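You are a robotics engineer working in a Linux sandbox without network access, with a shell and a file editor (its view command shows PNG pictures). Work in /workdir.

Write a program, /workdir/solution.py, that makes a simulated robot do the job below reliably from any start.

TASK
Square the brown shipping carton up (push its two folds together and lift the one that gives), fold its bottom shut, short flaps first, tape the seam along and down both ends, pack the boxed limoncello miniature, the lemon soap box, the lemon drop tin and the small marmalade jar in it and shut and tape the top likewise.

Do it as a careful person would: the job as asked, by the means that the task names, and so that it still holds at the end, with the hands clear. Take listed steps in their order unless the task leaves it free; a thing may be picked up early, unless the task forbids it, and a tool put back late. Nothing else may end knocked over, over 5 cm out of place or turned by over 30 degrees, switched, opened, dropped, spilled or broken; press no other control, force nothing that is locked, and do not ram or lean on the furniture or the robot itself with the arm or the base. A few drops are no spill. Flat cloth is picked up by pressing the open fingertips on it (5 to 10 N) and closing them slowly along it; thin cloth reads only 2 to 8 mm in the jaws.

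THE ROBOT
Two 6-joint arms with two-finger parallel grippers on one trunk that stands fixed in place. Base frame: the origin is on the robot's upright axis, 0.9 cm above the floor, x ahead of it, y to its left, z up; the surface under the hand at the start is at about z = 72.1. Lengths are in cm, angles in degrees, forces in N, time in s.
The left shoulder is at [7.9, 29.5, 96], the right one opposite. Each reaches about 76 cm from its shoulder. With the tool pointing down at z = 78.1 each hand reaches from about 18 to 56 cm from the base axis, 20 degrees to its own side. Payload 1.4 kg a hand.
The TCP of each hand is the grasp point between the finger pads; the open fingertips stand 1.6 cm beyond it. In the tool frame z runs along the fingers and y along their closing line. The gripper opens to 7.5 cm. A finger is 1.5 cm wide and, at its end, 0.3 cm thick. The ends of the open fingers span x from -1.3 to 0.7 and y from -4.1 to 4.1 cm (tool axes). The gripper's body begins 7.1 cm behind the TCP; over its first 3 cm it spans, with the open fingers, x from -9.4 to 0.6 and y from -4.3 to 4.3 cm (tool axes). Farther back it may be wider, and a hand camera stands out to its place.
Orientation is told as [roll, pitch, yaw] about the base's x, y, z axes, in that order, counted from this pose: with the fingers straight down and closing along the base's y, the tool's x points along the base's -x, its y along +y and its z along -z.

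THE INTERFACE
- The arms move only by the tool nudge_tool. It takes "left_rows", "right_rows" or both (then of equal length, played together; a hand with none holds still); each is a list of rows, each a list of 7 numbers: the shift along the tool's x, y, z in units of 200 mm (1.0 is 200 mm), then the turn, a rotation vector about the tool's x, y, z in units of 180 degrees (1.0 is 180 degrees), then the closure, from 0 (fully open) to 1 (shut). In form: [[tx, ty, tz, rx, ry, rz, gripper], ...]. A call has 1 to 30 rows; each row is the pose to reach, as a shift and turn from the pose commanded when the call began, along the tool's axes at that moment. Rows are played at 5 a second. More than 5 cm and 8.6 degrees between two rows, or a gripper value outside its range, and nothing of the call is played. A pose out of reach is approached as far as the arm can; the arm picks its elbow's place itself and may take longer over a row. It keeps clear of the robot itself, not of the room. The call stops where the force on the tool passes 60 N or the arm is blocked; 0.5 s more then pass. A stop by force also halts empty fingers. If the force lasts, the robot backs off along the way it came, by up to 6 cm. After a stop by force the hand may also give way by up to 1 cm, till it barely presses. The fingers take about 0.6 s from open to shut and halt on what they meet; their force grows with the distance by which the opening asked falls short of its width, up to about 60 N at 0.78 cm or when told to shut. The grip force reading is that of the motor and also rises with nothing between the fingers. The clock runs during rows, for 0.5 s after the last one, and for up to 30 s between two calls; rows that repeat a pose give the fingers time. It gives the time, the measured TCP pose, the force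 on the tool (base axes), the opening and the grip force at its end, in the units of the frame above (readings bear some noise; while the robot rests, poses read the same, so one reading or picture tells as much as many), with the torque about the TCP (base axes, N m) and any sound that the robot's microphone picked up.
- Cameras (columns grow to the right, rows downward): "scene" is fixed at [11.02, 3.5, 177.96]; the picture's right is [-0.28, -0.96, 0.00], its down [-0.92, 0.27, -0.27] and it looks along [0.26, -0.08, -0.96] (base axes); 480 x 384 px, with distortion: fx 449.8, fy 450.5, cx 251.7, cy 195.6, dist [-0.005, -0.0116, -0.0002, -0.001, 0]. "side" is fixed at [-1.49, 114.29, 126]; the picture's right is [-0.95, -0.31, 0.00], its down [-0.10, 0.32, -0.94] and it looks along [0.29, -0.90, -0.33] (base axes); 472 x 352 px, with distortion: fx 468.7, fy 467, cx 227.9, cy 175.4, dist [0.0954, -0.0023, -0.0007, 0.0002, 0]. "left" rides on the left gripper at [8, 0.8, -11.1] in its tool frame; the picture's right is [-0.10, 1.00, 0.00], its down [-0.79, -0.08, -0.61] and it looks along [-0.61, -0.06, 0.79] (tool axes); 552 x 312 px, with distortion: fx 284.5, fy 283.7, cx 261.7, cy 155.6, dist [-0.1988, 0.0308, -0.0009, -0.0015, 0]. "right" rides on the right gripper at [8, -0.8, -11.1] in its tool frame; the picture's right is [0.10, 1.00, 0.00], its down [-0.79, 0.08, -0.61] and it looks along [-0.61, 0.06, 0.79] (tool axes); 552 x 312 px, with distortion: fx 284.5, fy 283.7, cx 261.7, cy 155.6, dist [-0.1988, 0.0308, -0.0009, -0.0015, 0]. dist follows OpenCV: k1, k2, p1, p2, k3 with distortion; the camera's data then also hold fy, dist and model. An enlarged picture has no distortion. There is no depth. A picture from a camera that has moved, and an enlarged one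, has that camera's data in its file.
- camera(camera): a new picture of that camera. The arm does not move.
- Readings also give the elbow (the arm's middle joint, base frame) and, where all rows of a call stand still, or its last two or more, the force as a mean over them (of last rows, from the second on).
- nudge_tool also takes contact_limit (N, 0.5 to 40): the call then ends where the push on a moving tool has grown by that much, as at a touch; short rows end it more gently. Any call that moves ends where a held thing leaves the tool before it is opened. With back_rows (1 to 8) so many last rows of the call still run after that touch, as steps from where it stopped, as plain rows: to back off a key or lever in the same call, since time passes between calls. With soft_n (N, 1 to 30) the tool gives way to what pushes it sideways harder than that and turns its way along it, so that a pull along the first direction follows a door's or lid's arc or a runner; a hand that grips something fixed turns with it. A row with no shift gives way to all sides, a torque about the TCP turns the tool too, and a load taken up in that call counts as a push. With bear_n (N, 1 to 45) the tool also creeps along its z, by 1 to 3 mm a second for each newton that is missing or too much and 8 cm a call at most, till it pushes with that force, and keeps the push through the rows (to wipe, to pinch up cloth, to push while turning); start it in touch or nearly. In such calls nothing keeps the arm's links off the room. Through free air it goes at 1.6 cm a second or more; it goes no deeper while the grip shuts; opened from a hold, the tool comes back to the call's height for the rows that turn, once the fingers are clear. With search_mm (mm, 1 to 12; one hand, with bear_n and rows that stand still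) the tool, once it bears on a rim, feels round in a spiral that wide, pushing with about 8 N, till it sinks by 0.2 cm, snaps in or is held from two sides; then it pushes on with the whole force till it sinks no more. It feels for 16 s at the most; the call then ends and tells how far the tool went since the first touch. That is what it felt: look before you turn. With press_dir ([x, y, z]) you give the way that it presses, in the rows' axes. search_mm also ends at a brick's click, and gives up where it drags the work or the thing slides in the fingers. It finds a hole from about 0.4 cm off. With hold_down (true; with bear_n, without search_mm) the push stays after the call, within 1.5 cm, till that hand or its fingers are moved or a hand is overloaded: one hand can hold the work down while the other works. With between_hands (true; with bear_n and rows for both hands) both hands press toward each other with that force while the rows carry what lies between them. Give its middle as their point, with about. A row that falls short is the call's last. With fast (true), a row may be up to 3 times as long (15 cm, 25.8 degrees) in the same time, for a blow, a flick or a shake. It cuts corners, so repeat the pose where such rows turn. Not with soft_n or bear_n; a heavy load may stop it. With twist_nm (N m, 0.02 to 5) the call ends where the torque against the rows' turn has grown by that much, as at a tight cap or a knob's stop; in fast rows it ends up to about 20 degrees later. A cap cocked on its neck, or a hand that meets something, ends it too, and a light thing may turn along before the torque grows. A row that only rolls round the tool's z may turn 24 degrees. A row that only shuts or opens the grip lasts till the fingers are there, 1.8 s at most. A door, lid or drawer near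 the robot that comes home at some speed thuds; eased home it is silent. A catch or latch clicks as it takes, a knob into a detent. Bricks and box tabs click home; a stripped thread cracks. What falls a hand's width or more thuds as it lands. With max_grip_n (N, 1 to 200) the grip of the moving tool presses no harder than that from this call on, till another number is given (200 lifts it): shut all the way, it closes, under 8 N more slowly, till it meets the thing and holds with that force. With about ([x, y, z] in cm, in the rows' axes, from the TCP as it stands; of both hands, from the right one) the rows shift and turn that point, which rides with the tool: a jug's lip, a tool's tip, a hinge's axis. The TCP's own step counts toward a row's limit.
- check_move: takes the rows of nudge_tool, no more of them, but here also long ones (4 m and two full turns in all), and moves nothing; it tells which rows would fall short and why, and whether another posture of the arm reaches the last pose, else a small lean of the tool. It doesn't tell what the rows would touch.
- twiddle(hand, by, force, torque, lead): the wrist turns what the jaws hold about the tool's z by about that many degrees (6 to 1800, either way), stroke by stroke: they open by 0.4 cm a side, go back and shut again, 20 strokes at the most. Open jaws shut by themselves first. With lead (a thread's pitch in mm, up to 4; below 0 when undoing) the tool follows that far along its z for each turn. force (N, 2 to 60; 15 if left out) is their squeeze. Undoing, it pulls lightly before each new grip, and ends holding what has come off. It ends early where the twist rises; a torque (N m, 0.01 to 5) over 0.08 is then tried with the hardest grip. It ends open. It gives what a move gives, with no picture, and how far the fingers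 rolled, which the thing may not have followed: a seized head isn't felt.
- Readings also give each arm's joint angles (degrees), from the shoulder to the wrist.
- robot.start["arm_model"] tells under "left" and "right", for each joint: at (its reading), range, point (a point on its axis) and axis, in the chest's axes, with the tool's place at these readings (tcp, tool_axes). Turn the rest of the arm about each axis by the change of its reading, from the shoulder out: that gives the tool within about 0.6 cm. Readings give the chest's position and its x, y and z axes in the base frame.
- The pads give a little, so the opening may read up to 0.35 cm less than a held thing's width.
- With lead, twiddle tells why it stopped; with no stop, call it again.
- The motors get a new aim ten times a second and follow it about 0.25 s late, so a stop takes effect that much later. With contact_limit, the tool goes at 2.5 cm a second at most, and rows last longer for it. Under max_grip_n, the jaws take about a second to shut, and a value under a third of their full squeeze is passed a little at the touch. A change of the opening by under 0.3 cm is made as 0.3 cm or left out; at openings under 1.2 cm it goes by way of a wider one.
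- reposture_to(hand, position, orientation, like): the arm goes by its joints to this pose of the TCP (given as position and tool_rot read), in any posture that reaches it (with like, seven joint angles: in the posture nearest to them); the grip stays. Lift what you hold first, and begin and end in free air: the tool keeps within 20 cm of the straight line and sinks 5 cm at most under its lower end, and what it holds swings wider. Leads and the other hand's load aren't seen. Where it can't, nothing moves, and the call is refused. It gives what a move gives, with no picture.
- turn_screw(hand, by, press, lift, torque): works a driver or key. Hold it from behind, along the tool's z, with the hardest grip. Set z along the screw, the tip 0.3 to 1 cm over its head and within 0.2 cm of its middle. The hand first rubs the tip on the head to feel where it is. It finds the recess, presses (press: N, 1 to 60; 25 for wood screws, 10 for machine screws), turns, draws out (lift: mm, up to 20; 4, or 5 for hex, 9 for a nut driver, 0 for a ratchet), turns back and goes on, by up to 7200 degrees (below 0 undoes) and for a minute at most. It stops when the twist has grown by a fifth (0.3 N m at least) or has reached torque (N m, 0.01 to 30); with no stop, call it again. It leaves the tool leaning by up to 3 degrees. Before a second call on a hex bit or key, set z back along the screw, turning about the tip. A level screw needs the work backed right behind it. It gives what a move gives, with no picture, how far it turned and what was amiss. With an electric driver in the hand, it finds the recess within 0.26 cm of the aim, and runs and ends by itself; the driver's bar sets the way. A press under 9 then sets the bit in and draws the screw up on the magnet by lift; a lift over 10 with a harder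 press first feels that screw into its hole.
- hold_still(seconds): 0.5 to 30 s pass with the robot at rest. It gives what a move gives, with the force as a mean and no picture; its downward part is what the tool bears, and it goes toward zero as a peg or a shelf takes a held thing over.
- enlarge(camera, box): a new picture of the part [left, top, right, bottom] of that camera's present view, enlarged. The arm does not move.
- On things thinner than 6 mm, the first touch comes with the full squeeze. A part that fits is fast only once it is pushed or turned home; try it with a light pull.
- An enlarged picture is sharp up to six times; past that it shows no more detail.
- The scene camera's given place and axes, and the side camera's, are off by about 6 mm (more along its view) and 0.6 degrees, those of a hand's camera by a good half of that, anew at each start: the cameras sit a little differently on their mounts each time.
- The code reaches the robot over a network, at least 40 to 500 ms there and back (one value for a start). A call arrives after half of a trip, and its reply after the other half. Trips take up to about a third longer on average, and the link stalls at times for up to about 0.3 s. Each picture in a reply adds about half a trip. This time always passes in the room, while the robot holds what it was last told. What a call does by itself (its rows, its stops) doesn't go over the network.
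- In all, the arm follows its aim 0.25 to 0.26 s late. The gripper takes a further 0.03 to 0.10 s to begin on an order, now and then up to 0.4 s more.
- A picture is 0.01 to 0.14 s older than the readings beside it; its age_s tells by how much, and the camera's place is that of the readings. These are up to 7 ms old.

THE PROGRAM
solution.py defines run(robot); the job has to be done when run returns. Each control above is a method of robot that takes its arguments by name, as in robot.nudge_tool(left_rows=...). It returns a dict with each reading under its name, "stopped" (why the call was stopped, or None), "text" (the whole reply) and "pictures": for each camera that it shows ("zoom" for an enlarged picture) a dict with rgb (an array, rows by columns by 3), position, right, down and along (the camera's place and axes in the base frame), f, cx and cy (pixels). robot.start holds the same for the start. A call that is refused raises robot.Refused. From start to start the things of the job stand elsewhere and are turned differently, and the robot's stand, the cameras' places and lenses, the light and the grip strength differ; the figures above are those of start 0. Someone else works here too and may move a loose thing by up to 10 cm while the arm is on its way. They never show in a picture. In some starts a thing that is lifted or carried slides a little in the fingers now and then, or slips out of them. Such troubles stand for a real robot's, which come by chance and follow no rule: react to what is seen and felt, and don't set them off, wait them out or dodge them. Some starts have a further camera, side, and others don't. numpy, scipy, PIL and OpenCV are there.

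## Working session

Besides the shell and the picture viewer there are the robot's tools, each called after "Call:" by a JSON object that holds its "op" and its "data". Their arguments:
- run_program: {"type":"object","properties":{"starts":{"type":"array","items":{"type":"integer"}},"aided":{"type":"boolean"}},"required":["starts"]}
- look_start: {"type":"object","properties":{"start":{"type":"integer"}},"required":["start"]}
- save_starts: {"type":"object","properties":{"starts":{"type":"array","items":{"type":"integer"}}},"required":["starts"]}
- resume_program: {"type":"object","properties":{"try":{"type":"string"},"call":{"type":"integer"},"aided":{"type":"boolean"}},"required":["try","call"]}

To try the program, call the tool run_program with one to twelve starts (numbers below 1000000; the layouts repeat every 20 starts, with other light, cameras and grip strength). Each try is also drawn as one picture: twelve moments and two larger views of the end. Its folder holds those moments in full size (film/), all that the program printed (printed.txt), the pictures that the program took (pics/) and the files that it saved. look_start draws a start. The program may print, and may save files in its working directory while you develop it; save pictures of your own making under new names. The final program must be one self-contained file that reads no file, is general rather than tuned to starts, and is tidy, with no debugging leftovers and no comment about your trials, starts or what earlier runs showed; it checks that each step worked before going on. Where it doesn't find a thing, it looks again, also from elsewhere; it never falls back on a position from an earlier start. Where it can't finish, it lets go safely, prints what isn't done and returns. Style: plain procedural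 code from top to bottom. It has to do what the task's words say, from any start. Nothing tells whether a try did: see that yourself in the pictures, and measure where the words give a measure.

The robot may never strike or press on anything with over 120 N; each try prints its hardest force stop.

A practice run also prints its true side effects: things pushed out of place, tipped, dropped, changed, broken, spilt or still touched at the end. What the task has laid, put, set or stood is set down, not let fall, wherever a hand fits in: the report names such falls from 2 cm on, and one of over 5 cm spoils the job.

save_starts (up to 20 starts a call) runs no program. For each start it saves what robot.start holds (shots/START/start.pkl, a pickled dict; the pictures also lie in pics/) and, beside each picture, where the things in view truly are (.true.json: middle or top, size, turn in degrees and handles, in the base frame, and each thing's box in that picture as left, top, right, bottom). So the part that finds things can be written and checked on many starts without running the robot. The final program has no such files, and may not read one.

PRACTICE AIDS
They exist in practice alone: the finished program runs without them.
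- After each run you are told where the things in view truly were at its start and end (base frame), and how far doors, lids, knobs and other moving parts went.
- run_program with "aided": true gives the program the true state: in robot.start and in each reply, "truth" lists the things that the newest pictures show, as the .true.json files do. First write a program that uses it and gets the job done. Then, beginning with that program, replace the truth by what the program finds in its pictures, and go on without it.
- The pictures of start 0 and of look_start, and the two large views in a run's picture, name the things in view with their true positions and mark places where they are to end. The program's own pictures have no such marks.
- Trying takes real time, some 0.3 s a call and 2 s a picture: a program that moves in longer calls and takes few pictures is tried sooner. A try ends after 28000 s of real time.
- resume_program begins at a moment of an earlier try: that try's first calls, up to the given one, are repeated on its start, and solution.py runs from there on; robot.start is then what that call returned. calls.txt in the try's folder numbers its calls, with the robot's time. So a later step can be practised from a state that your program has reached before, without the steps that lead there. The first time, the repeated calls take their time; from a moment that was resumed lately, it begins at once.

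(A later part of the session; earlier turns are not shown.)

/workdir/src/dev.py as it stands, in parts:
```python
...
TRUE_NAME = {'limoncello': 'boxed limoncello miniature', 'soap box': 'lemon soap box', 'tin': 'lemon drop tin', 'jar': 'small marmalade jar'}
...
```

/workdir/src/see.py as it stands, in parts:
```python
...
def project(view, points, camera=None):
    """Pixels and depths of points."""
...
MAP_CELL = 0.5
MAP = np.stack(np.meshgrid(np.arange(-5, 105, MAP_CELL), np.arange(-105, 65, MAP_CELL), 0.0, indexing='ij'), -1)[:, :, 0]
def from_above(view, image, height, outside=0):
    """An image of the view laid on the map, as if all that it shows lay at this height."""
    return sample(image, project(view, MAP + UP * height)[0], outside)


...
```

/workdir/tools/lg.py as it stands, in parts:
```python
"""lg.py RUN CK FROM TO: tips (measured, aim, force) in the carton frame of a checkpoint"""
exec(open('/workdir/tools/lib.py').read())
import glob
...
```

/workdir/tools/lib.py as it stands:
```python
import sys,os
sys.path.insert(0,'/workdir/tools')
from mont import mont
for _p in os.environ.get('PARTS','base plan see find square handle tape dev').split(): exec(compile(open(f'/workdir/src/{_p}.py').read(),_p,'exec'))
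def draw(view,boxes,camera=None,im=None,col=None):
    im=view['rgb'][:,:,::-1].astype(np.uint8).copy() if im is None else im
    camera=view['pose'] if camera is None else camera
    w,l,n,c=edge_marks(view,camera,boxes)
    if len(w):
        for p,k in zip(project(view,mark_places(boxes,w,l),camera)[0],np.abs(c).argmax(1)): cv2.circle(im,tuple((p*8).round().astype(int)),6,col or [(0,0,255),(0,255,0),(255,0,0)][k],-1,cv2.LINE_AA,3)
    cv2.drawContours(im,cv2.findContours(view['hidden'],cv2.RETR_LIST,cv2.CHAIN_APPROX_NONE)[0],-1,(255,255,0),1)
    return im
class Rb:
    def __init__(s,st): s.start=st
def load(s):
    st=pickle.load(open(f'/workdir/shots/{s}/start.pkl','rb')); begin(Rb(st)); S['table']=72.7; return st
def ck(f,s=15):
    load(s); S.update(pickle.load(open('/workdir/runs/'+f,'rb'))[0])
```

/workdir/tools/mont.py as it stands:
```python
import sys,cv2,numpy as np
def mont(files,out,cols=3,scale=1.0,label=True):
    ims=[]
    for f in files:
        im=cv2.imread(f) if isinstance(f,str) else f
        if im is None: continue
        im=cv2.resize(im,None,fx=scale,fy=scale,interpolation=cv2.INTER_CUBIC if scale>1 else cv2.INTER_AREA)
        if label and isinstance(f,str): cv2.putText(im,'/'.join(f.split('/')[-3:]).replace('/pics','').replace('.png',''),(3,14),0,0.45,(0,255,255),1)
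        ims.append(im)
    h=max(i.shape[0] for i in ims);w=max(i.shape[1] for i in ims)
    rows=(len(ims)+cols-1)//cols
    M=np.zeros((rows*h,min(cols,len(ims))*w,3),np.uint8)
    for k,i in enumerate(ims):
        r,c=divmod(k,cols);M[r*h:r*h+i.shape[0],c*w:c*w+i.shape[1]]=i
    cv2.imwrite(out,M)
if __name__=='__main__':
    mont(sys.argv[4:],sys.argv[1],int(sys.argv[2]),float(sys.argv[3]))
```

View /workdir/view/a.png

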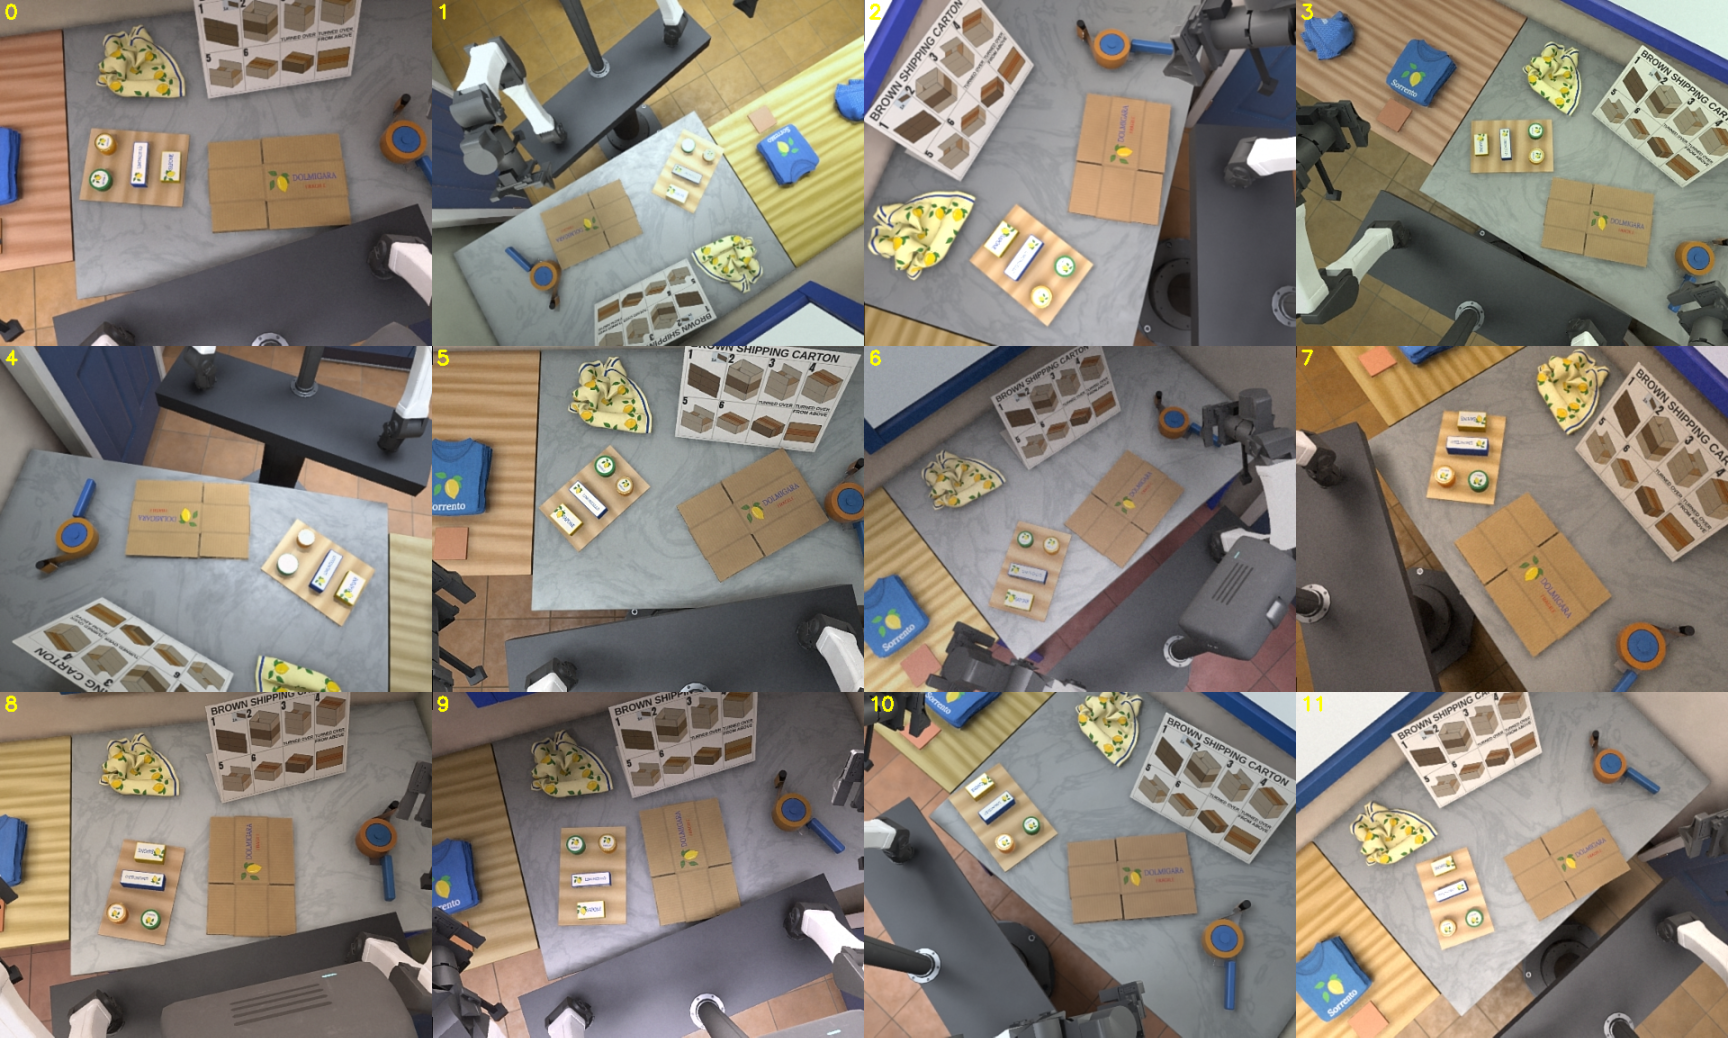

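Call:
{"op": "run_program", "data": {"starts": [12,13,14,15,16,17,18,19], "aided": true}}

```text
start 12: the program ran to its end; ended at 8 s after 8 calls; force stops 0; side effects: none; picture: runs/069_start12/film.png
truly, at the start (base frame, cm): brown shipping carton middle [25.0, -27.7, 72.8], turned -126.0 degrees; boxed limoncello miniature middle [42.7, -0.6, 75.3], turned -60.0 degrees; brown shipping carton inside top [21.4, -25.1, 80.5], turned -126.0 degrees; lemon soap box middle [35.2, -4.4, 74.9], turned -60.0 degrees; lemon drop tin middle [49.9, 8.0, 74.9], turned -63.0 degrees; small marmalade jar middle [53.9, 0.1, 75.5], turned -63.0 degrees; terracotta tile middle [41.7, 44.4, 73.1], turned -103.0 degrees; folded blue t-shirt middle [60.4, 39.1, 77.8], turned -103.0 degrees; folded blue t-shirt middle [60.4, 38.6, 75.7], turned -102.0 degrees; folded blue t-shirt middle [60.4, 39.2, 73.7], turned -105.0 degrees; brown shipping carton left wall middle [27.1, -24.8, 73.5], turned to 2.0 degrees (shut 90.0, open 0.0); brown shipping carton left top flap middle [34.0, -29.8, 73.5], turned to 0.0 degrees (shut 90.0, open 0.0); brown shipping carton front top flap middle [32.3, -32.8, 72.8], turned to 0.0 degrees (shut 90.0, open 0.0); brown shipping carton left bottom flap middle [20.2, -19.9, 73.5], turned to 0.0 degrees (shut 90.0, open 0.0); brown shipping carton front bottom flap middle [17.8, -22.5, 72.8], turned to 0.0 degrees (shut 90.0, open 0.0); brown shipping carton back wall middle [16.3, -39.9, 73.8], turned to 178.0 degrees (shut 90.0, open 0.0)
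truly, at the end (base frame, cm): brown shipping carton middle [25.0, -27.7, 72.8], turned -126.0 degrees; boxed limoncello miniature middle [42.7, -0.6, 75.3], turned -60.0 degrees; brown shipping carton inside top [21.4, -25.1, 80.5], turned -126.0 degrees; lemon soap box middle [35.2, -4.4, 74.9], turned -60.0 degrees; lemon drop tin middle [49.9, 8.0, 74.9], turned -63.0 degrees; small marmalade jar middle [53.9, 0.1, 75.5], turned -63.0 degrees
truly, parts that move: brown shipping carton left wall turns from 90 (shut) to 0 (open) degrees: 2 at the start, 2 to 2 on the way, 2 at the end; brown shipping carton left top flap turns from 90 (shut) to 0 (open) degrees: 0 at the start, 0 to 0 on the way, 0 at the end; brown shipping carton front top flap turns from 90 (shut) to 0 (open) degrees: 0 at the start, 0 to 0 on the way, 0 at the end; brown shipping carton left bottom flap turns from 90 (shut) to 0 (open) degrees: 0 at the start, 0 to 0 on the way, 0 at the end; brown shipping carton front bottom flap turns from 90 (shut) to 0 (open) degrees: 0 at the start, 0 to 0 on the way, 0 at the end; brown shipping carton back wall turns from 90 (shut) to 0 (open) degrees: 178 at the start, 178 to 178 on the way, 178 at the end; brown shipping carton back top flap turns from 90 (shut) to 0 (open) degrees: 0 at the start, 0 to 0 on the way, 0 at the end; brown shipping carton back bottom flap turns from 90 (shut) to 0 (open) degrees: 0 at the start, 0 to 0 on the way, 0 at the end
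(81.6 25.0 73.4) 167 72.8 0.44

start 13: the program ran to its end; ended at 7 s after 8 calls; force stops 0; side effects: none; picture: runs/069_start13/film.png
truly, at the start (base frame, cm): brown shipping carton middle [38.7, -27.6, 72.3], turned -112.0 degrees; boxed limoncello miniature middle [48.2, 4.4, 74.9], turned 155.0 degrees; brown shipping carton inside top [34.5, -26.0, 80.0], turned -112.0 degrees; lemon soap box middle [52.0, 11.6, 74.5], turned 155.0 degrees; lemon drop tin middle [47.8, -6.7, 74.4], turned 152.0 degrees; small marmalade jar middle [39.1, -2.1, 74.9], turned 152.0 degrees; terracotta tile middle [37.2, 49.5, 72.6], turned -91.0 degrees; folded blue t-shirt middle [56.7, 48.3, 77.3], turned -90.0 degrees; brown shipping carton left bottom flap middle [32.1, -21.2, 73.0], turned to 0.0 degrees (shut 90.0, open 0.0); brown shipping carton front bottom flap middle [30.4, -24.3, 72.3], turned to 0.0 degrees (shut 90.0, open 0.0); folded blue t-shirt middle [56.7, 47.8, 75.2], turned -89.0 degrees; brown shipping carton left wall middle [40.0, -24.3, 73.0], turned to 2.0 degrees (shut 90.0, open 0.0); folded blue t-shirt middle [56.6, 48.4, 73.2], turned -92.0 degrees; brown shipping carton back bottom flap middle [24.9, -38.2, 73.2], turned to 0.0 degrees (shut 90.0, open 0.0); brown shipping carton back wall middle [33.1, -41.5, 73.2], turned to 178.0 degrees (shut 90.0, open 0.0); brown shipping carton left top flap middle [47.8, -27.5, 73.0], turned to 0.0 degrees (shut 90.0, open 0.0)
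truly, at the end (base frame, cm): brown shipping carton middle [38.7, -27.6, 72.3], turned -112.0 degrees; boxed limoncello miniature middle [48.2, 4.4, 74.9], turned 155.0 degrees; brown shipping carton inside top [34.5, -26.0, 80.0], turned -112.0 degrees; lemon soap box middle [52.0, 11.6, 74.5], turned 155.0 degrees; lemon drop tin middle [47.8, -6.7, 74.4], turned 152.0 degrees; small marmalade jar middle [39.1, -2.1, 74.9], turned 152.0 degrees
truly, parts that move: brown shipping carton left bottom flap turns from 90 (shut) to 0 (open) degrees: 0 at the start, 0 to 0 on the way, 0 at the end; brown shipping carton front bottom flap turns from 90 (shut) to 0 (open) degrees: 0 at the start, 0 to 0 on the way, 0 at the end; brown shipping carton left wall turns from 90 (shut) to 0 (open) degrees: 2 at the start, 2 to 2 on the way, 2 at the end; brown shipping carton back bottom flap turns from 90 (shut) to 0 (open) degrees: 0 at the start, 0 to 0 on the way, 0 at the end; brown shipping carton back wall turns from 90 (shut) to 0 (open) degrees: 178 at the start, 178 to 178 on the way, 178 at the end; brown shipping carton left top flap turns from 90 (shut) to 0 (open) degrees: 0 at the start, 0 to 0 on the way, 0 at the end; brown shipping carton front top flap turns from 90 (shut) to 0 (open) degrees: 0 at the start, 0 to 0 on the way, 0 at the end; brown shipping carton back top flap turns from 90 (shut) to 0 (open) degrees: 0 at the start, 0 to 0 on the way, 0 at the end
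(36.2 -34.7 73.0) -112 72.4 0.99

start 14: the program ran to its end; ended at 8 s after 8 calls; force stops 0; side effects: none; picture: runs/069_start14/film.png
truly, at the start (base frame, cm): brown shipping carton middle [39.8, -17.6, 73.2], turned -66.0 degrees; boxed limoncello miniature middle [44.1, 11.1, 75.9], turned 61.0 degrees; brown shipping carton inside top [35.7, -19.5, 80.9], turned -66.0 degrees; lemon soap box middle [51.5, 6.4, 75.4], turned 61.0 degrees; lemon drop tin middle [32.4, 13.0, 75.4], turned 58.0 degrees; small marmalade jar middle [37.3, 20.8, 75.9], turned 58.0 degrees; order board middle [42.3, 12.2, 73.4], turned 58.0 degrees; brown shipping carton left bottom flap middle [30.6, -17.9, 73.8], turned to 0.0 degrees (shut 90.0, open 0.0); brown shipping carton left wall middle [38.3, -14.4, 73.8], turned to 2.0 degrees (shut 90.0, open 0.0); brown shipping carton front bottom flap middle [31.7, -21.3, 73.2], turned to 0.0 degrees (shut 90.0, open 0.0); brown shipping carton left top flap middle [46.1, -10.9, 73.8], turned to 0.0 degrees (shut 90.0, open 0.0); brown shipping carton front top flap middle [47.9, -14.0, 73.2], turned to 0.0 degrees (shut 90.0, open 0.0); brown shipping carton back bottom flap middle [37.8, -35.0, 74.1], turned to 0.0 degrees (shut 90.0, open 0.0); brown shipping carton back wall middle [45.9, -31.3, 74.1], turned to 178.0 degrees (shut 90.0, open 0.0); brown shipping carton back top flap middle [54.0, -27.6, 74.1], turned to 0.0 degrees (shut 90.0, open 0.0); brown shipping carton right top flap middle [55.1, -31.0, 73.5], turned to -0.0 degrees (shut 90.0, open 0.0)
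truly, at the end (base frame, cm): brown shipping carton middle [39.8, -17.6, 73.2], turned -66.0 degrees; boxed limoncello miniature middle [44.1, 11.1, 75.9], turned 61.0 degrees; brown shipping carton inside top [35.7, -19.5, 80.9], turned -66.0 degrees; lemon soap box middle [51.5, 6.4, 75.4], turned 61.0 degrees; lemon drop tin middle [32.4, 13.0, 75.4], turned 58.0 degrees; small marmalade jar middle [37.3, 20.8, 75.9], turned 58.0 degrees
truly, parts that move: brown shipping carton left bottom flap turns from 90 (shut) to 0 (open) degrees: 0 at the start, 0 to 0 on the way, 0 at the end; brown shipping carton left wall turns from 90 (shut) to 0 (open) degrees: 2 at the start, 2 to 2 on the way, 2 at the end; brown shipping carton front bottom flap turns from 90 (shut) to 0 (open) degrees: 0 at the start, 0 to 0 on the way, 0 at the end; brown shipping carton left top flap turns from 90 (shut) to 0 (open) degrees: 0 at the start, 0 to 0 on the way, 0 at the end; brown shipping carton front top flap turns from 90 (shut) to 0 (open) degrees: 0 at the start, 0 to 0 on the way, 0 at the end; brown shipping carton back bottom flap turns from 90 (shut) to 0 (open) degrees: 0 at the start, 0 to 0 on the way, 0 at the end; brown shipping carton back wall turns from 90 (shut) to 0 (open) degrees: 178 at the start, 178 to 178 on the way, 178 at the end; brown shipping carton back top flap turns from 90 (shut) to 0 (open) degrees: 0 at the start, 0 to 0 on the way, 0 at the end
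(42.9 -24.6 74.1) -66 73.5 1.00

start 15: the program ran to its end; ended at 10 s after 8 calls; force stops 0; side effects: none; picture: runs/069_start15/film.png
truly, at the start (base frame, cm): brown shipping carton middle [49.6, -11.7, 72.2], turned -96.0 degrees; boxed limoncello miniature middle [62.2, 21.3, 74.7], turned 172.0 degrees; brown shipping carton inside top [45.1, -11.2, 79.9], turned -96.0 degrees; lemon soap box middle [63.9, 29.9, 74.3], turned 172.0 degrees; lemon drop tin middle [64.5, 9.8, 74.2], turned 169.0 degrees; small marmalade jar middle [55.7, 11.5, 74.8], turned 169.0 degrees; brown shipping carton front bottom flap middle [40.7, -10.8, 72.2], turned to 0.0 degrees (shut 90.0, open 0.0); brown shipping carton back bottom flap middle [39.2, -25.7, 73.1], turned to 0.0 degrees (shut 90.0, open 0.0); brown shipping carton left bottom flap middle [41.5, -7.3, 72.8], turned to 0.0 degrees (shut 90.0, open 0.0); brown shipping carton back wall middle [48.0, -26.6, 73.1], turned to 178.0 degrees (shut 90.0, open 0.0); brown shipping carton left wall middle [49.9, -8.2, 72.8], turned to 2.0 degrees (shut 90.0, open 0.0); terracotta tile middle [45.8, 64.3, 72.5], turned -88.0 degrees; brown shipping carton front top flap middle [58.4, -12.6, 72.2], turned to 0.0 degrees (shut 90.0, open 0.0); brown shipping carton left top flap middle [58.4, -9.1, 72.8], turned to 0.0 degrees (shut 90.0, open 0.0); brown shipping carton back top flap middle [56.9, -27.5, 73.1], turned to 0.0 degrees (shut 90.0, open 0.0); folded blue t-shirt middle [65.2, 64.1, 77.2], turned -87.0 degrees
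truly, at the end (base frame, cm): brown shipping carton middle [49.6, -11.7, 72.2], turned -96.0 degrees; boxed limoncello miniature middle [62.2, 21.3, 74.7], turned 172.0 degrees; brown shipping carton inside top [45.1, -11.2, 79.9], turned -96.0 degrees; lemon soap box middle [63.9, 29.9, 74.3], turned 172.0 degrees; lemon drop tin middle [64.5, 9.8, 74.2], turned 169.0 degrees; small marmalade jar middle [55.7, 11.5, 74.8], turned 169.0 degrees
truly, parts that move: brown shipping carton front bottom flap turns from 90 (shut) to 0 (open) degrees: 0 at the start, 0 to 0 on the way, 0 at the end; brown shipping carton back bottom flap turns from 90 (shut) to 0 (open) degrees: 0 at the start, 0 to 0 on the way, 0 at the end; brown shipping carton left bottom flap turns from 90 (shut) to 0 (open) degrees: 0 at the start, 0 to 0 on the way, 0 at the end; brown shipping carton back wall turns from 90 (shut) to 0 (open) degrees: 178 at the start, 178 to 178 on the way, 178 at the end; brown shipping carton left wall turns from 90 (shut) to 0 (open) degrees: 2 at the start, 2 to 2 on the way, 2 at the end; brown shipping carton front top flap turns from 90 (shut) to 0 (open) degrees: 0 at the start, 0 to 0 on the way, 0 at the end; brown shipping carton left top flap turns from 90 (shut) to 0 (open) degrees: 0 at the start, 0 to 0 on the way, 0 at the end; brown shipping carton back top flap turns from 90 (shut) to 0 (open) degrees: 0 at the start, 0 to 0 on the way, 0 at the end
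(48.6 -18.4 73.1) -96 72.5 1.00

start 16: the program ran to its end; ended at 7 s after 8 calls; force stops 0; side effects: none; picture: runs/069_start16/film.png
truly, at the start (base frame, cm): brown shipping carton middle [39.3, -18.8, 73.0], turned -67.0 degrees; boxed limoncello miniature middle [45.1, 11.9, 75.6], turned -35.0 degrees; brown shipping carton inside top [35.2, -20.5, 80.7], turned -67.0 degrees; lemon soap box middle [39.9, 5.1, 75.1], turned -35.0 degrees; lemon drop tin middle [47.8, 23.3, 75.2], turned -38.0 degrees; small marmalade jar middle [55.4, 17.4, 75.8], turned -38.0 degrees; brown shipping carton left wall middle [37.9, -15.5, 73.7], turned to 2.0 degrees (shut 90.0, open 0.0); brown shipping carton left bottom flap middle [30.1, -18.9, 73.7], turned to 0.0 degrees (shut 90.0, open 0.0); terracotta tile middle [38.3, 55.7, 73.3], turned -87.0 degrees; brown shipping carton front bottom flap middle [31.1, -22.3, 73.0], turned to 0.0 degrees (shut 90.0, open 0.0); brown shipping carton left top flap middle [45.7, -12.2, 73.7], turned to 0.0 degrees (shut 90.0, open 0.0); brown shipping carton front top flap middle [47.4, -15.3, 73.0], turned to 0.0 degrees (shut 90.0, open 0.0); brown shipping carton back wall middle [45.2, -32.5, 73.9], turned to 178.0 degrees (shut 90.0, open 0.0); brown shipping carton back bottom flap middle [37.0, -36.0, 73.9], turned to 0.0 degrees (shut 90.0, open 0.0); folded blue t-shirt middle [57.8, 55.7, 78.0], turned -87.0 degrees; folded blue t-shirt middle [57.9, 55.2, 75.9], turned -86.0 degrees
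truly, at the end (base frame, cm): brown shipping carton middle [39.3, -18.8, 73.0], turned -67.0 degrees; boxed limoncello miniature middle [45.1, 11.9, 75.6], turned -35.0 degrees; brown shipping carton inside top [35.2, -20.5, 80.7], turned -67.0 degrees; lemon soap box middle [39.9, 5.1, 75.1], turned -35.0 degrees; lemon drop tin middle [47.8, 23.3, 75.2], turned -38.0 degrees; small marmalade jar middle [55.4, 17.4, 75.8], turned -38.0 degrees
truly, parts that move: brown shipping carton left wall turns from 90 (shut) to 0 (open) degrees: 2 at the start, 2 to 2 on the way, 2 at the end; brown shipping carton left bottom flap turns from 90 (shut) to 0 (open) degrees: 0 at the start, 0 to 0 on the way, 0 at the end; brown shipping carton front bottom flap turns from 90 (shut) to 0 (open) degrees: 0 at the start, 0 to 0 on the way, 0 at the end; brown shipping carton left top flap turns from 90 (shut) to 0 (open) degrees: 0 at the start, 0 to 0 on the way, 0 at the end; brown shipping carton front top flap turns from 90 (shut) to 0 (open) degrees: 0 at the start, 0 to 0 on the way, 0 at the end; brown shipping carton back wall turns from 90 (shut) to 0 (open) degrees: 178 at the start, 178 to 178 on the way, 178 at the end; brown shipping carton back bottom flap turns from 90 (shut) to 0 (open) degrees: 0 at the start, 0 to 0 on the way, 0 at the end; brown shipping carton back top flap turns from 90 (shut) to 0 (open) degrees: 0 at the start, 0 to 0 on the way, 0 at the end
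(42.1 -26.1 73.6) -67 73.0 0.98

start 17: the program ran to its end; ended at 8 s after 8 calls; force stops 0; side effects: none; picture: runs/069_start17/film.png
truly, at the start (base frame, cm): boxed limoncello miniature middle [29.3, 21.7, 74.9], turned -64.0 degrees; brown shipping carton inside top [33.3, -11.3, 79.9], turned 14.0 degrees; lemon soap box middle [22.0, 18.5, 74.4], turned -64.0 degrees; lemon drop tin middle [36.4, 30.0, 74.4], turned -67.0 degrees; small marmalade jar middle [40.2, 21.2, 74.9], turned -67.0 degrees; brown shipping carton left wall middle [28.8, -7.8, 72.9], turned to 2.0 degrees (shut 90.0, open 0.0); brown shipping carton left bottom flap middle [30.9, -16.1, 72.9], turned to 0.0 degrees (shut 90.0, open 0.0); order board middle [31.0, 22.4, 72.5], turned -67.0 degrees; brown shipping carton front bottom flap middle [34.4, -15.6, 72.3], turned to 0.0 degrees (shut 90.0, open 0.0); brown shipping carton left top flap middle [26.7, 0.4, 72.9], turned to 0.0 degrees (shut 90.0, open 0.0); brown shipping carton front top flap middle [30.0, 1.6, 72.3], turned to 0.0 degrees (shut 90.0, open 0.0); brown shipping carton back wall middle [46.8, -3.3, 73.2], turned to 178.0 degrees (shut 90.0, open 0.0); brown shipping carton back bottom flap middle [49.0, -11.9, 73.2], turned to 0.0 degrees (shut 90.0, open 0.0); brown shipping carton back top flap middle [44.6, 5.4, 73.2], turned to 0.0 degrees (shut 90.0, open 0.0); brown shipping carton right top flap middle [48.1, 5.8, 72.5], turned to -0.0 degrees (shut 90.0, open 0.0); lemon print tea towel middle [70.2, 33.9, 73.9], its own corners [[78.8, 37.6, 72.2], [64.3, 44.0, 72.2], [67.4, 18.9, 72.2], [84.1, 35.5, 72.2]], 31% lying open
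truly, at the end (base frame, cm): boxed limoncello miniature middle [29.3, 21.7, 74.9], turned -64.0 degrees; brown shipping carton inside top [33.3, -11.3, 79.9], turned 14.0 degrees; lemon soap box middle [22.0, 18.5, 74.4], turned -64.0 degrees; lemon drop tin middle [36.4, 30.0, 74.4], turned -67.0 degrees; small marmalade jar middle [40.2, 21.2, 74.9], turned -67.0 degrees
truly, parts that move: brown shipping carton left wall turns from 90 (shut) to 0 (open) degrees: 2 at the start, 2 to 2 on the way, 2 at the end; brown shipping carton left bottom flap turns from 90 (shut) to 0 (open) degrees: 0 at the start, 0 to 0 on the way, 0 at the end; brown shipping carton front bottom flap turns from 90 (shut) to 0 (open) degrees: 0 at the start, 0 to 0 on the way, 0 at the end; brown shipping carton left top flap turns from 90 (shut) to 0 (open) degrees: 0 at the start, 0 to 0 on the way, 0 at the end; brown shipping carton front top flap turns from 90 (shut) to 0 (open) degrees: 0 at the start, 0 to 0 on the way, 0 at the end; brown shipping carton back wall turns from 90 (shut) to 0 (open) degrees: 178 at the start, 178 to 178 on the way, 178 at the end; brown shipping carton back bottom flap turns from 90 (shut) to 0 (open) degrees: 0 at the start, 0 to 0 on the way, 0 at the end; brown shipping carton back top flap turns from 90 (shut) to 0 (open) degrees: 0 at the start, 0 to 0 on the way, 0 at the end
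(39.1 -4.6 73.8) 15 73.2 1.00

start 18: the program ran to its end; ended at 8 s after 8 calls; force stops 0; side effects: none; picture: runs/069_start18/film.png
truly, at the start (base frame, cm): brown shipping carton middle [29.6, -19.8, 72.7], turned -86.0 degrees; boxed limoncello miniature middle [35.6, 14.2, 75.1], turned -130.0 degrees; brown shipping carton inside top [25.1, -20.2, 80.3], turned -86.0 degrees; lemon soap box middle [29.4, 20.0, 74.7], turned -130.0 degrees; lemon drop tin middle [46.3, 10.1, 74.8], turned -133.0 degrees; small marmalade jar middle [40.4, 3.8, 75.4], turned -133.0 degrees; brown shipping carton left top flap middle [37.8, -15.7, 73.3], turned to 0.0 degrees (shut 90.0, open 0.0); brown shipping carton left wall middle [29.3, -16.3, 73.3], turned to 2.0 degrees (shut 90.0, open 0.0); brown shipping carton front top flap middle [38.4, -19.2, 72.7], turned to 0.0 degrees (shut 90.0, open 0.0); folded blue t-shirt middle [50.2, 54.5, 77.6], turned -91.0 degrees; terracotta tile middle [30.8, 56.0, 72.9], turned 89.0 degrees; folded blue t-shirt middle [50.2, 54.0, 75.6], turned -90.0 degrees; brown shipping carton left bottom flap middle [20.9, -16.9, 73.3], turned to 0.0 degrees (shut 90.0, open 0.0); brown shipping carton front bottom flap middle [20.7, -20.5, 72.7], turned to 0.0 degrees (shut 90.0, open 0.0); brown shipping carton back wall middle [30.6, -34.8, 73.6], turned to 178.0 degrees (shut 90.0, open 0.0); brown shipping carton back top flap middle [39.5, -34.2, 73.6], turned to 0.0 degrees (shut 90.0, open 0.0)
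truly, at the end (base frame, cm): brown shipping carton middle [29.6, -19.8, 72.7], turned -86.0 degrees; boxed limoncello miniature middle [35.6, 14.2, 75.1], turned -130.0 degrees; brown shipping carton inside top [25.1, -20.2, 80.3], turned -86.0 degrees; lemon soap box middle [29.4, 20.0, 74.7], turned -130.0 degrees; lemon drop tin middle [46.3, 10.1, 74.8], turned -133.0 degrees; small marmalade jar middle [40.4, 3.8, 75.4], turned -133.0 degrees
truly, parts that move: brown shipping carton left top flap turns from 90 (shut) to 0 (open) degrees: 0 at the start, 0 to 0 on the way, 0 at the end; brown shipping carton left wall turns from 90 (shut) to 0 (open) degrees: 2 at the start, 2 to 2 on the way, 2 at the end; brown shipping carton front top flap turns from 90 (shut) to 0 (open) degrees: 0 at the start, 0 to 0 on the way, 0 at the end; brown shipping carton left bottom flap turns from 90 (shut) to 0 (open) degrees: 0 at the start, 0 to 0 on the way, 0 at the end; brown shipping carton front bottom flap turns from 90 (shut) to 0 (open) degrees: 0 at the start, 0 to 0 on the way, 0 at the end; brown shipping carton back wall turns from 90 (shut) to 0 (open) degrees: 178 at the start, 178 to 178 on the way, 178 at the end; brown shipping carton back top flap turns from 90 (shut) to 0 (open) degrees: 0 at the start, 0 to 0 on the way, 0 at the end; brown shipping carton back bottom flap turns from 90 (shut) to 0 (open) degrees: 0 at the start, 0 to 0 on the way, 0 at the end
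(30.5 -26.3 73.2) -86 72.5 0.92

start 19: the program ran to its end; ended at 7 s after 8 calls; force stops 0; side effects: none; picture: runs/069_start19/film.png
truly, at the start (base frame, cm): brown shipping carton middle [39.6, -8.4, 72.7], turned -61.0 degrees; boxed limoncello miniature middle [43.8, 19.7, 75.1], turned 126.0 degrees; brown shipping carton inside top [35.7, -10.5, 80.4], turned -61.0 degrees; lemon soap box middle [51.0, 24.4, 74.7], turned 126.0 degrees; lemon drop tin middle [37.7, 9.7, 74.9], turned 123.0 degrees; small marmalade jar middle [32.2, 18.1, 75.4], turned 123.0 degrees; brown shipping carton left bottom flap middle [30.4, -9.4, 73.3], turned to 0.0 degrees (shut 90.0, open 0.0); brown shipping carton front bottom flap middle [31.8, -12.7, 72.7], turned to 0.0 degrees (shut 90.0, open 0.0); brown shipping carton left wall middle [37.9, -5.3, 73.3], turned to 2.0 degrees (shut 90.0, open 0.0); brown shipping carton left top flap middle [45.3, -1.2, 73.3], turned to 0.0 degrees (shut 90.0, open 0.0); brown shipping carton back bottom flap middle [39.0, -25.8, 73.6], turned to 0.0 degrees (shut 90.0, open 0.0); brown shipping carton front top flap middle [47.3, -4.1, 72.7], turned to 0.0 degrees (shut 90.0, open 0.0); order board middle [42.1, 18.6, 72.9], turned 123.0 degrees; brown shipping carton back wall middle [46.8, -21.5, 73.6], turned to 178.0 degrees (shut 90.0, open 0.0); brown shipping carton right bottom flap middle [41.1, -28.7, 72.9], turned to -0.0 degrees (shut 90.0, open 0.0); brown shipping carton right wall middle [48.5, -24.6, 72.9], turned to 2.0 degrees (shut 90.0, open 0.0)
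truly, at the end (base frame, cm): boxed limoncello miniature middle [43.8, 19.7, 75.1], turned 126.0 degrees; brown shipping carton inside top [35.7, -10.5, 80.4], turned -61.0 degrees; lemon soap box middle [51.0, 24.4, 74.7], turned 126.0 degrees; lemon drop tin middle [37.7, 9.7, 74.9], turned 123.0 degrees; small marmalade jar middle [32.2, 18.1, 75.4], turned 123.0 degrees
truly, parts that move: brown shipping carton left bottom flap turns from 90 (shut) to 0 (open) degrees: 0 at the start, 0 to 0 on the way, 0 at the end; brown shipping carton front bottom flap turns from 90 (shut) to 0 (open) degrees: 0 at the start, 0 to 0 on the way, 0 at the end; brown shipping carton left wall turns from 90 (shut) to 0 (open) degrees: 2 at the start, 2 to 2 on the way, 2 at the end; brown shipping carton left top flap turns from 90 (shut) to 0 (open) degrees: 0 at the start, 0 to 0 on the way, 0 at the end; brown shipping carton back bottom flap turns from 90 (shut) to 0 (open) degrees: 0 at the start, 0 to 0 on the way, 0 at the end; brown shipping carton front top flap turns from 90 (shut) to 0 (open) degrees: 0 at the start, 0 to 0 on the way, 0 at the end; brown shipping carton back wall turns from 90 (shut) to 0 (open) degrees: 178 at the start, 178 to 178 on the way, 178 at the end; brown shipping carton right bottom flap turns from 90 (shut) to 0 (open) degrees: -0 at the start, -0 to -0 on the way, -0 at the end
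(45.2 -13.8 73.7) -61 73.1 0.99
```

```bash
cd /workdir; cat >> tools/lib.py <<'E'
def refresh(v):
    v['rgb']=v['rgb'].astype(np.float32); soft=np.log(cv2.GaussianBlur(v['rgb'],(0,0),0.6)+8)
    v['warmth'],v['light']=soft[...,0]-soft[...,2],soft[...,:2].mean(-1); return v
def survey_of(s):
    load(s); V,T,K,z=pickle.load(open(f'/workdir/runs/0{68 if s<12 else 69}_start{s}/survey.pkl','rb'))
    for v in V.values(): refresh(v)
    L=pickle.load(open('/workdir/tools/lay.pkl','rb'))[s]
    return V,{**L['T'],**T},L
def mapim(a):
    a=np.asarray(a)
    if a.dtype==bool: a=a*255
    a=np.clip(a,0,255).astype(np.uint8)
    a=np.dstack([a]*3) if a.ndim==2 else a[:,:,::-1]
    return a[::-1,::-1].copy()
def mp(p): return (int(MAP.shape[1]-1-(p[1]-MAP[0,0,1])/MAP_CELL),int(MAP.shape[0]-1-(p[0]-MAP[0,0,0])/MAP_CELL))
E
cat > /tmp/a.py <<'E'
exec(open('/workdir/tools/lib.py').read())
ims=[]
for s in range(20):
    V,T,L=survey_of(s); z=L['ctr'][2]; v=V['whole']
    im=mapim(from_above(v,v['rgb']*(1-0.5*v['hidden'][...,None]),z))
    for y in (30,-30): cv2.circle(im,mp((6,y)),105,(0,255,0),1)
    cv2.circle(im,mp((45,-14)),3,(0,0,255),-1)
    cv2.putText(im,str(s),(3,20),0,0.7,(255,255,0),2); ims.append(im)
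mont(ims,'/workdir/view/a.png',4,1.35)
E
python3 /tmp/a.py
```

```text
(no output)
```

View /workdir/view/a.png

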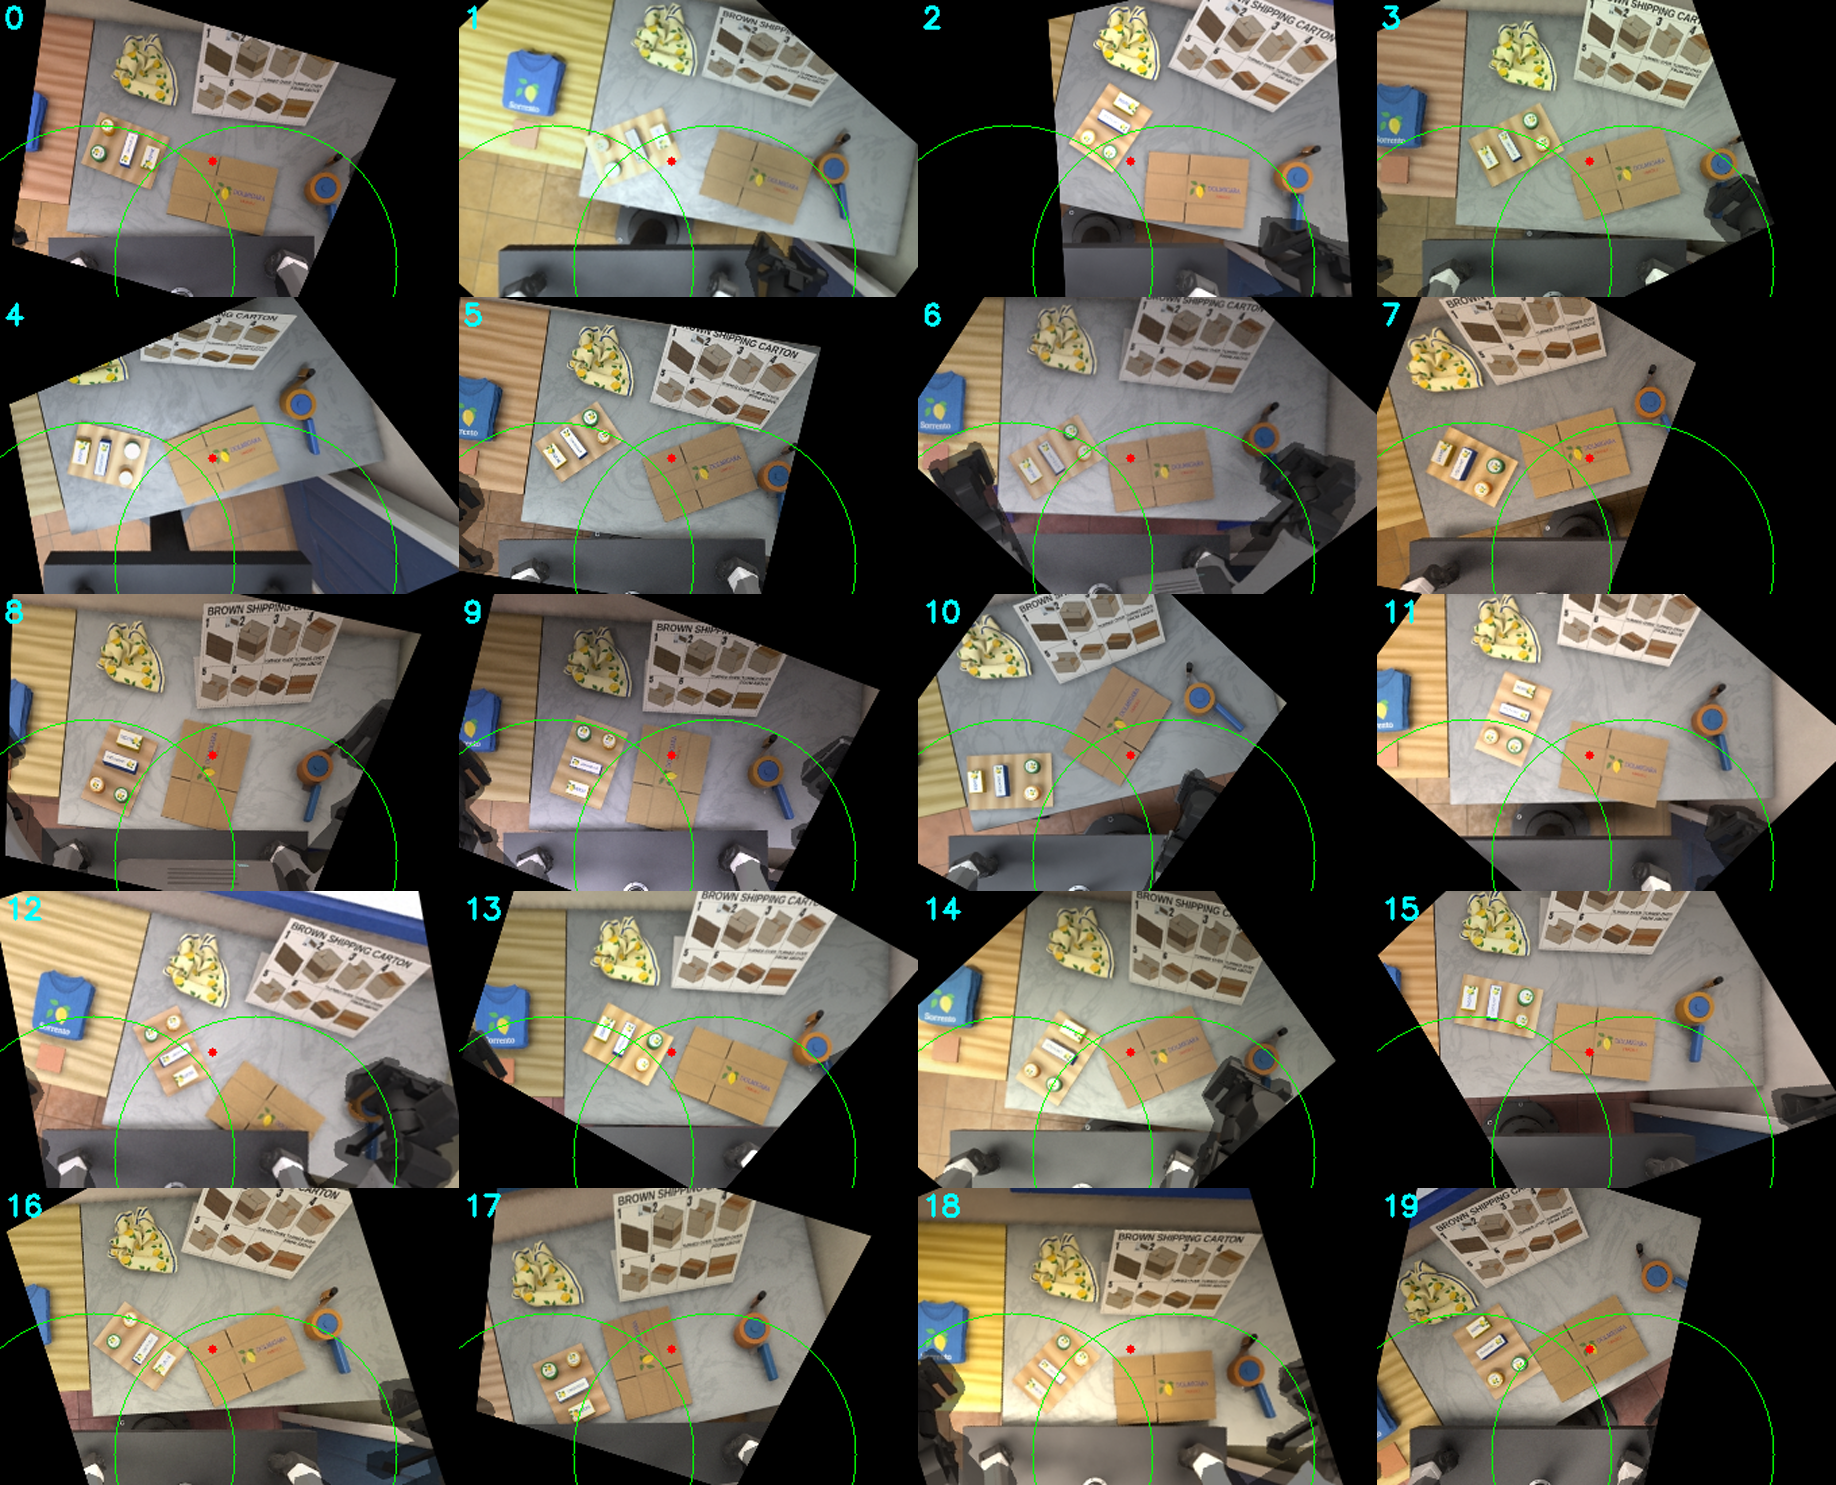

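```bash
cd /workdir; cat > /tmp/a.py <<'E'
exec(open('/workdir/tools/lib.py').read())
ims=[]
for s in range(20):
    V,T,L=survey_of(s); v=V['goods']
    im=v['rgb'][:,:,::-1].astype(np.uint8).copy()
    c=np.mean([T[n]['centre'] for n in TRUE_NAME.values()],0); p,d=project(v,c); r=int(17*v['focal'][0]/d)
    im=cv2.resize(cv2.getRectSubPix(im,(2*r,2*r),tuple(p)),(330,330),interpolation=cv2.INTER_AREA)
    cv2.putText(im,'%d %dx%d %.1f'%(s,*v['rgb'].shape[:2],r/17),(3,20),0,0.5,(255,0,0),2); ims.append(im)
mont(ims,'/workdir/view/a.png',5,1)
E
python3 /tmp/a.py
```

```text
(no output)
```

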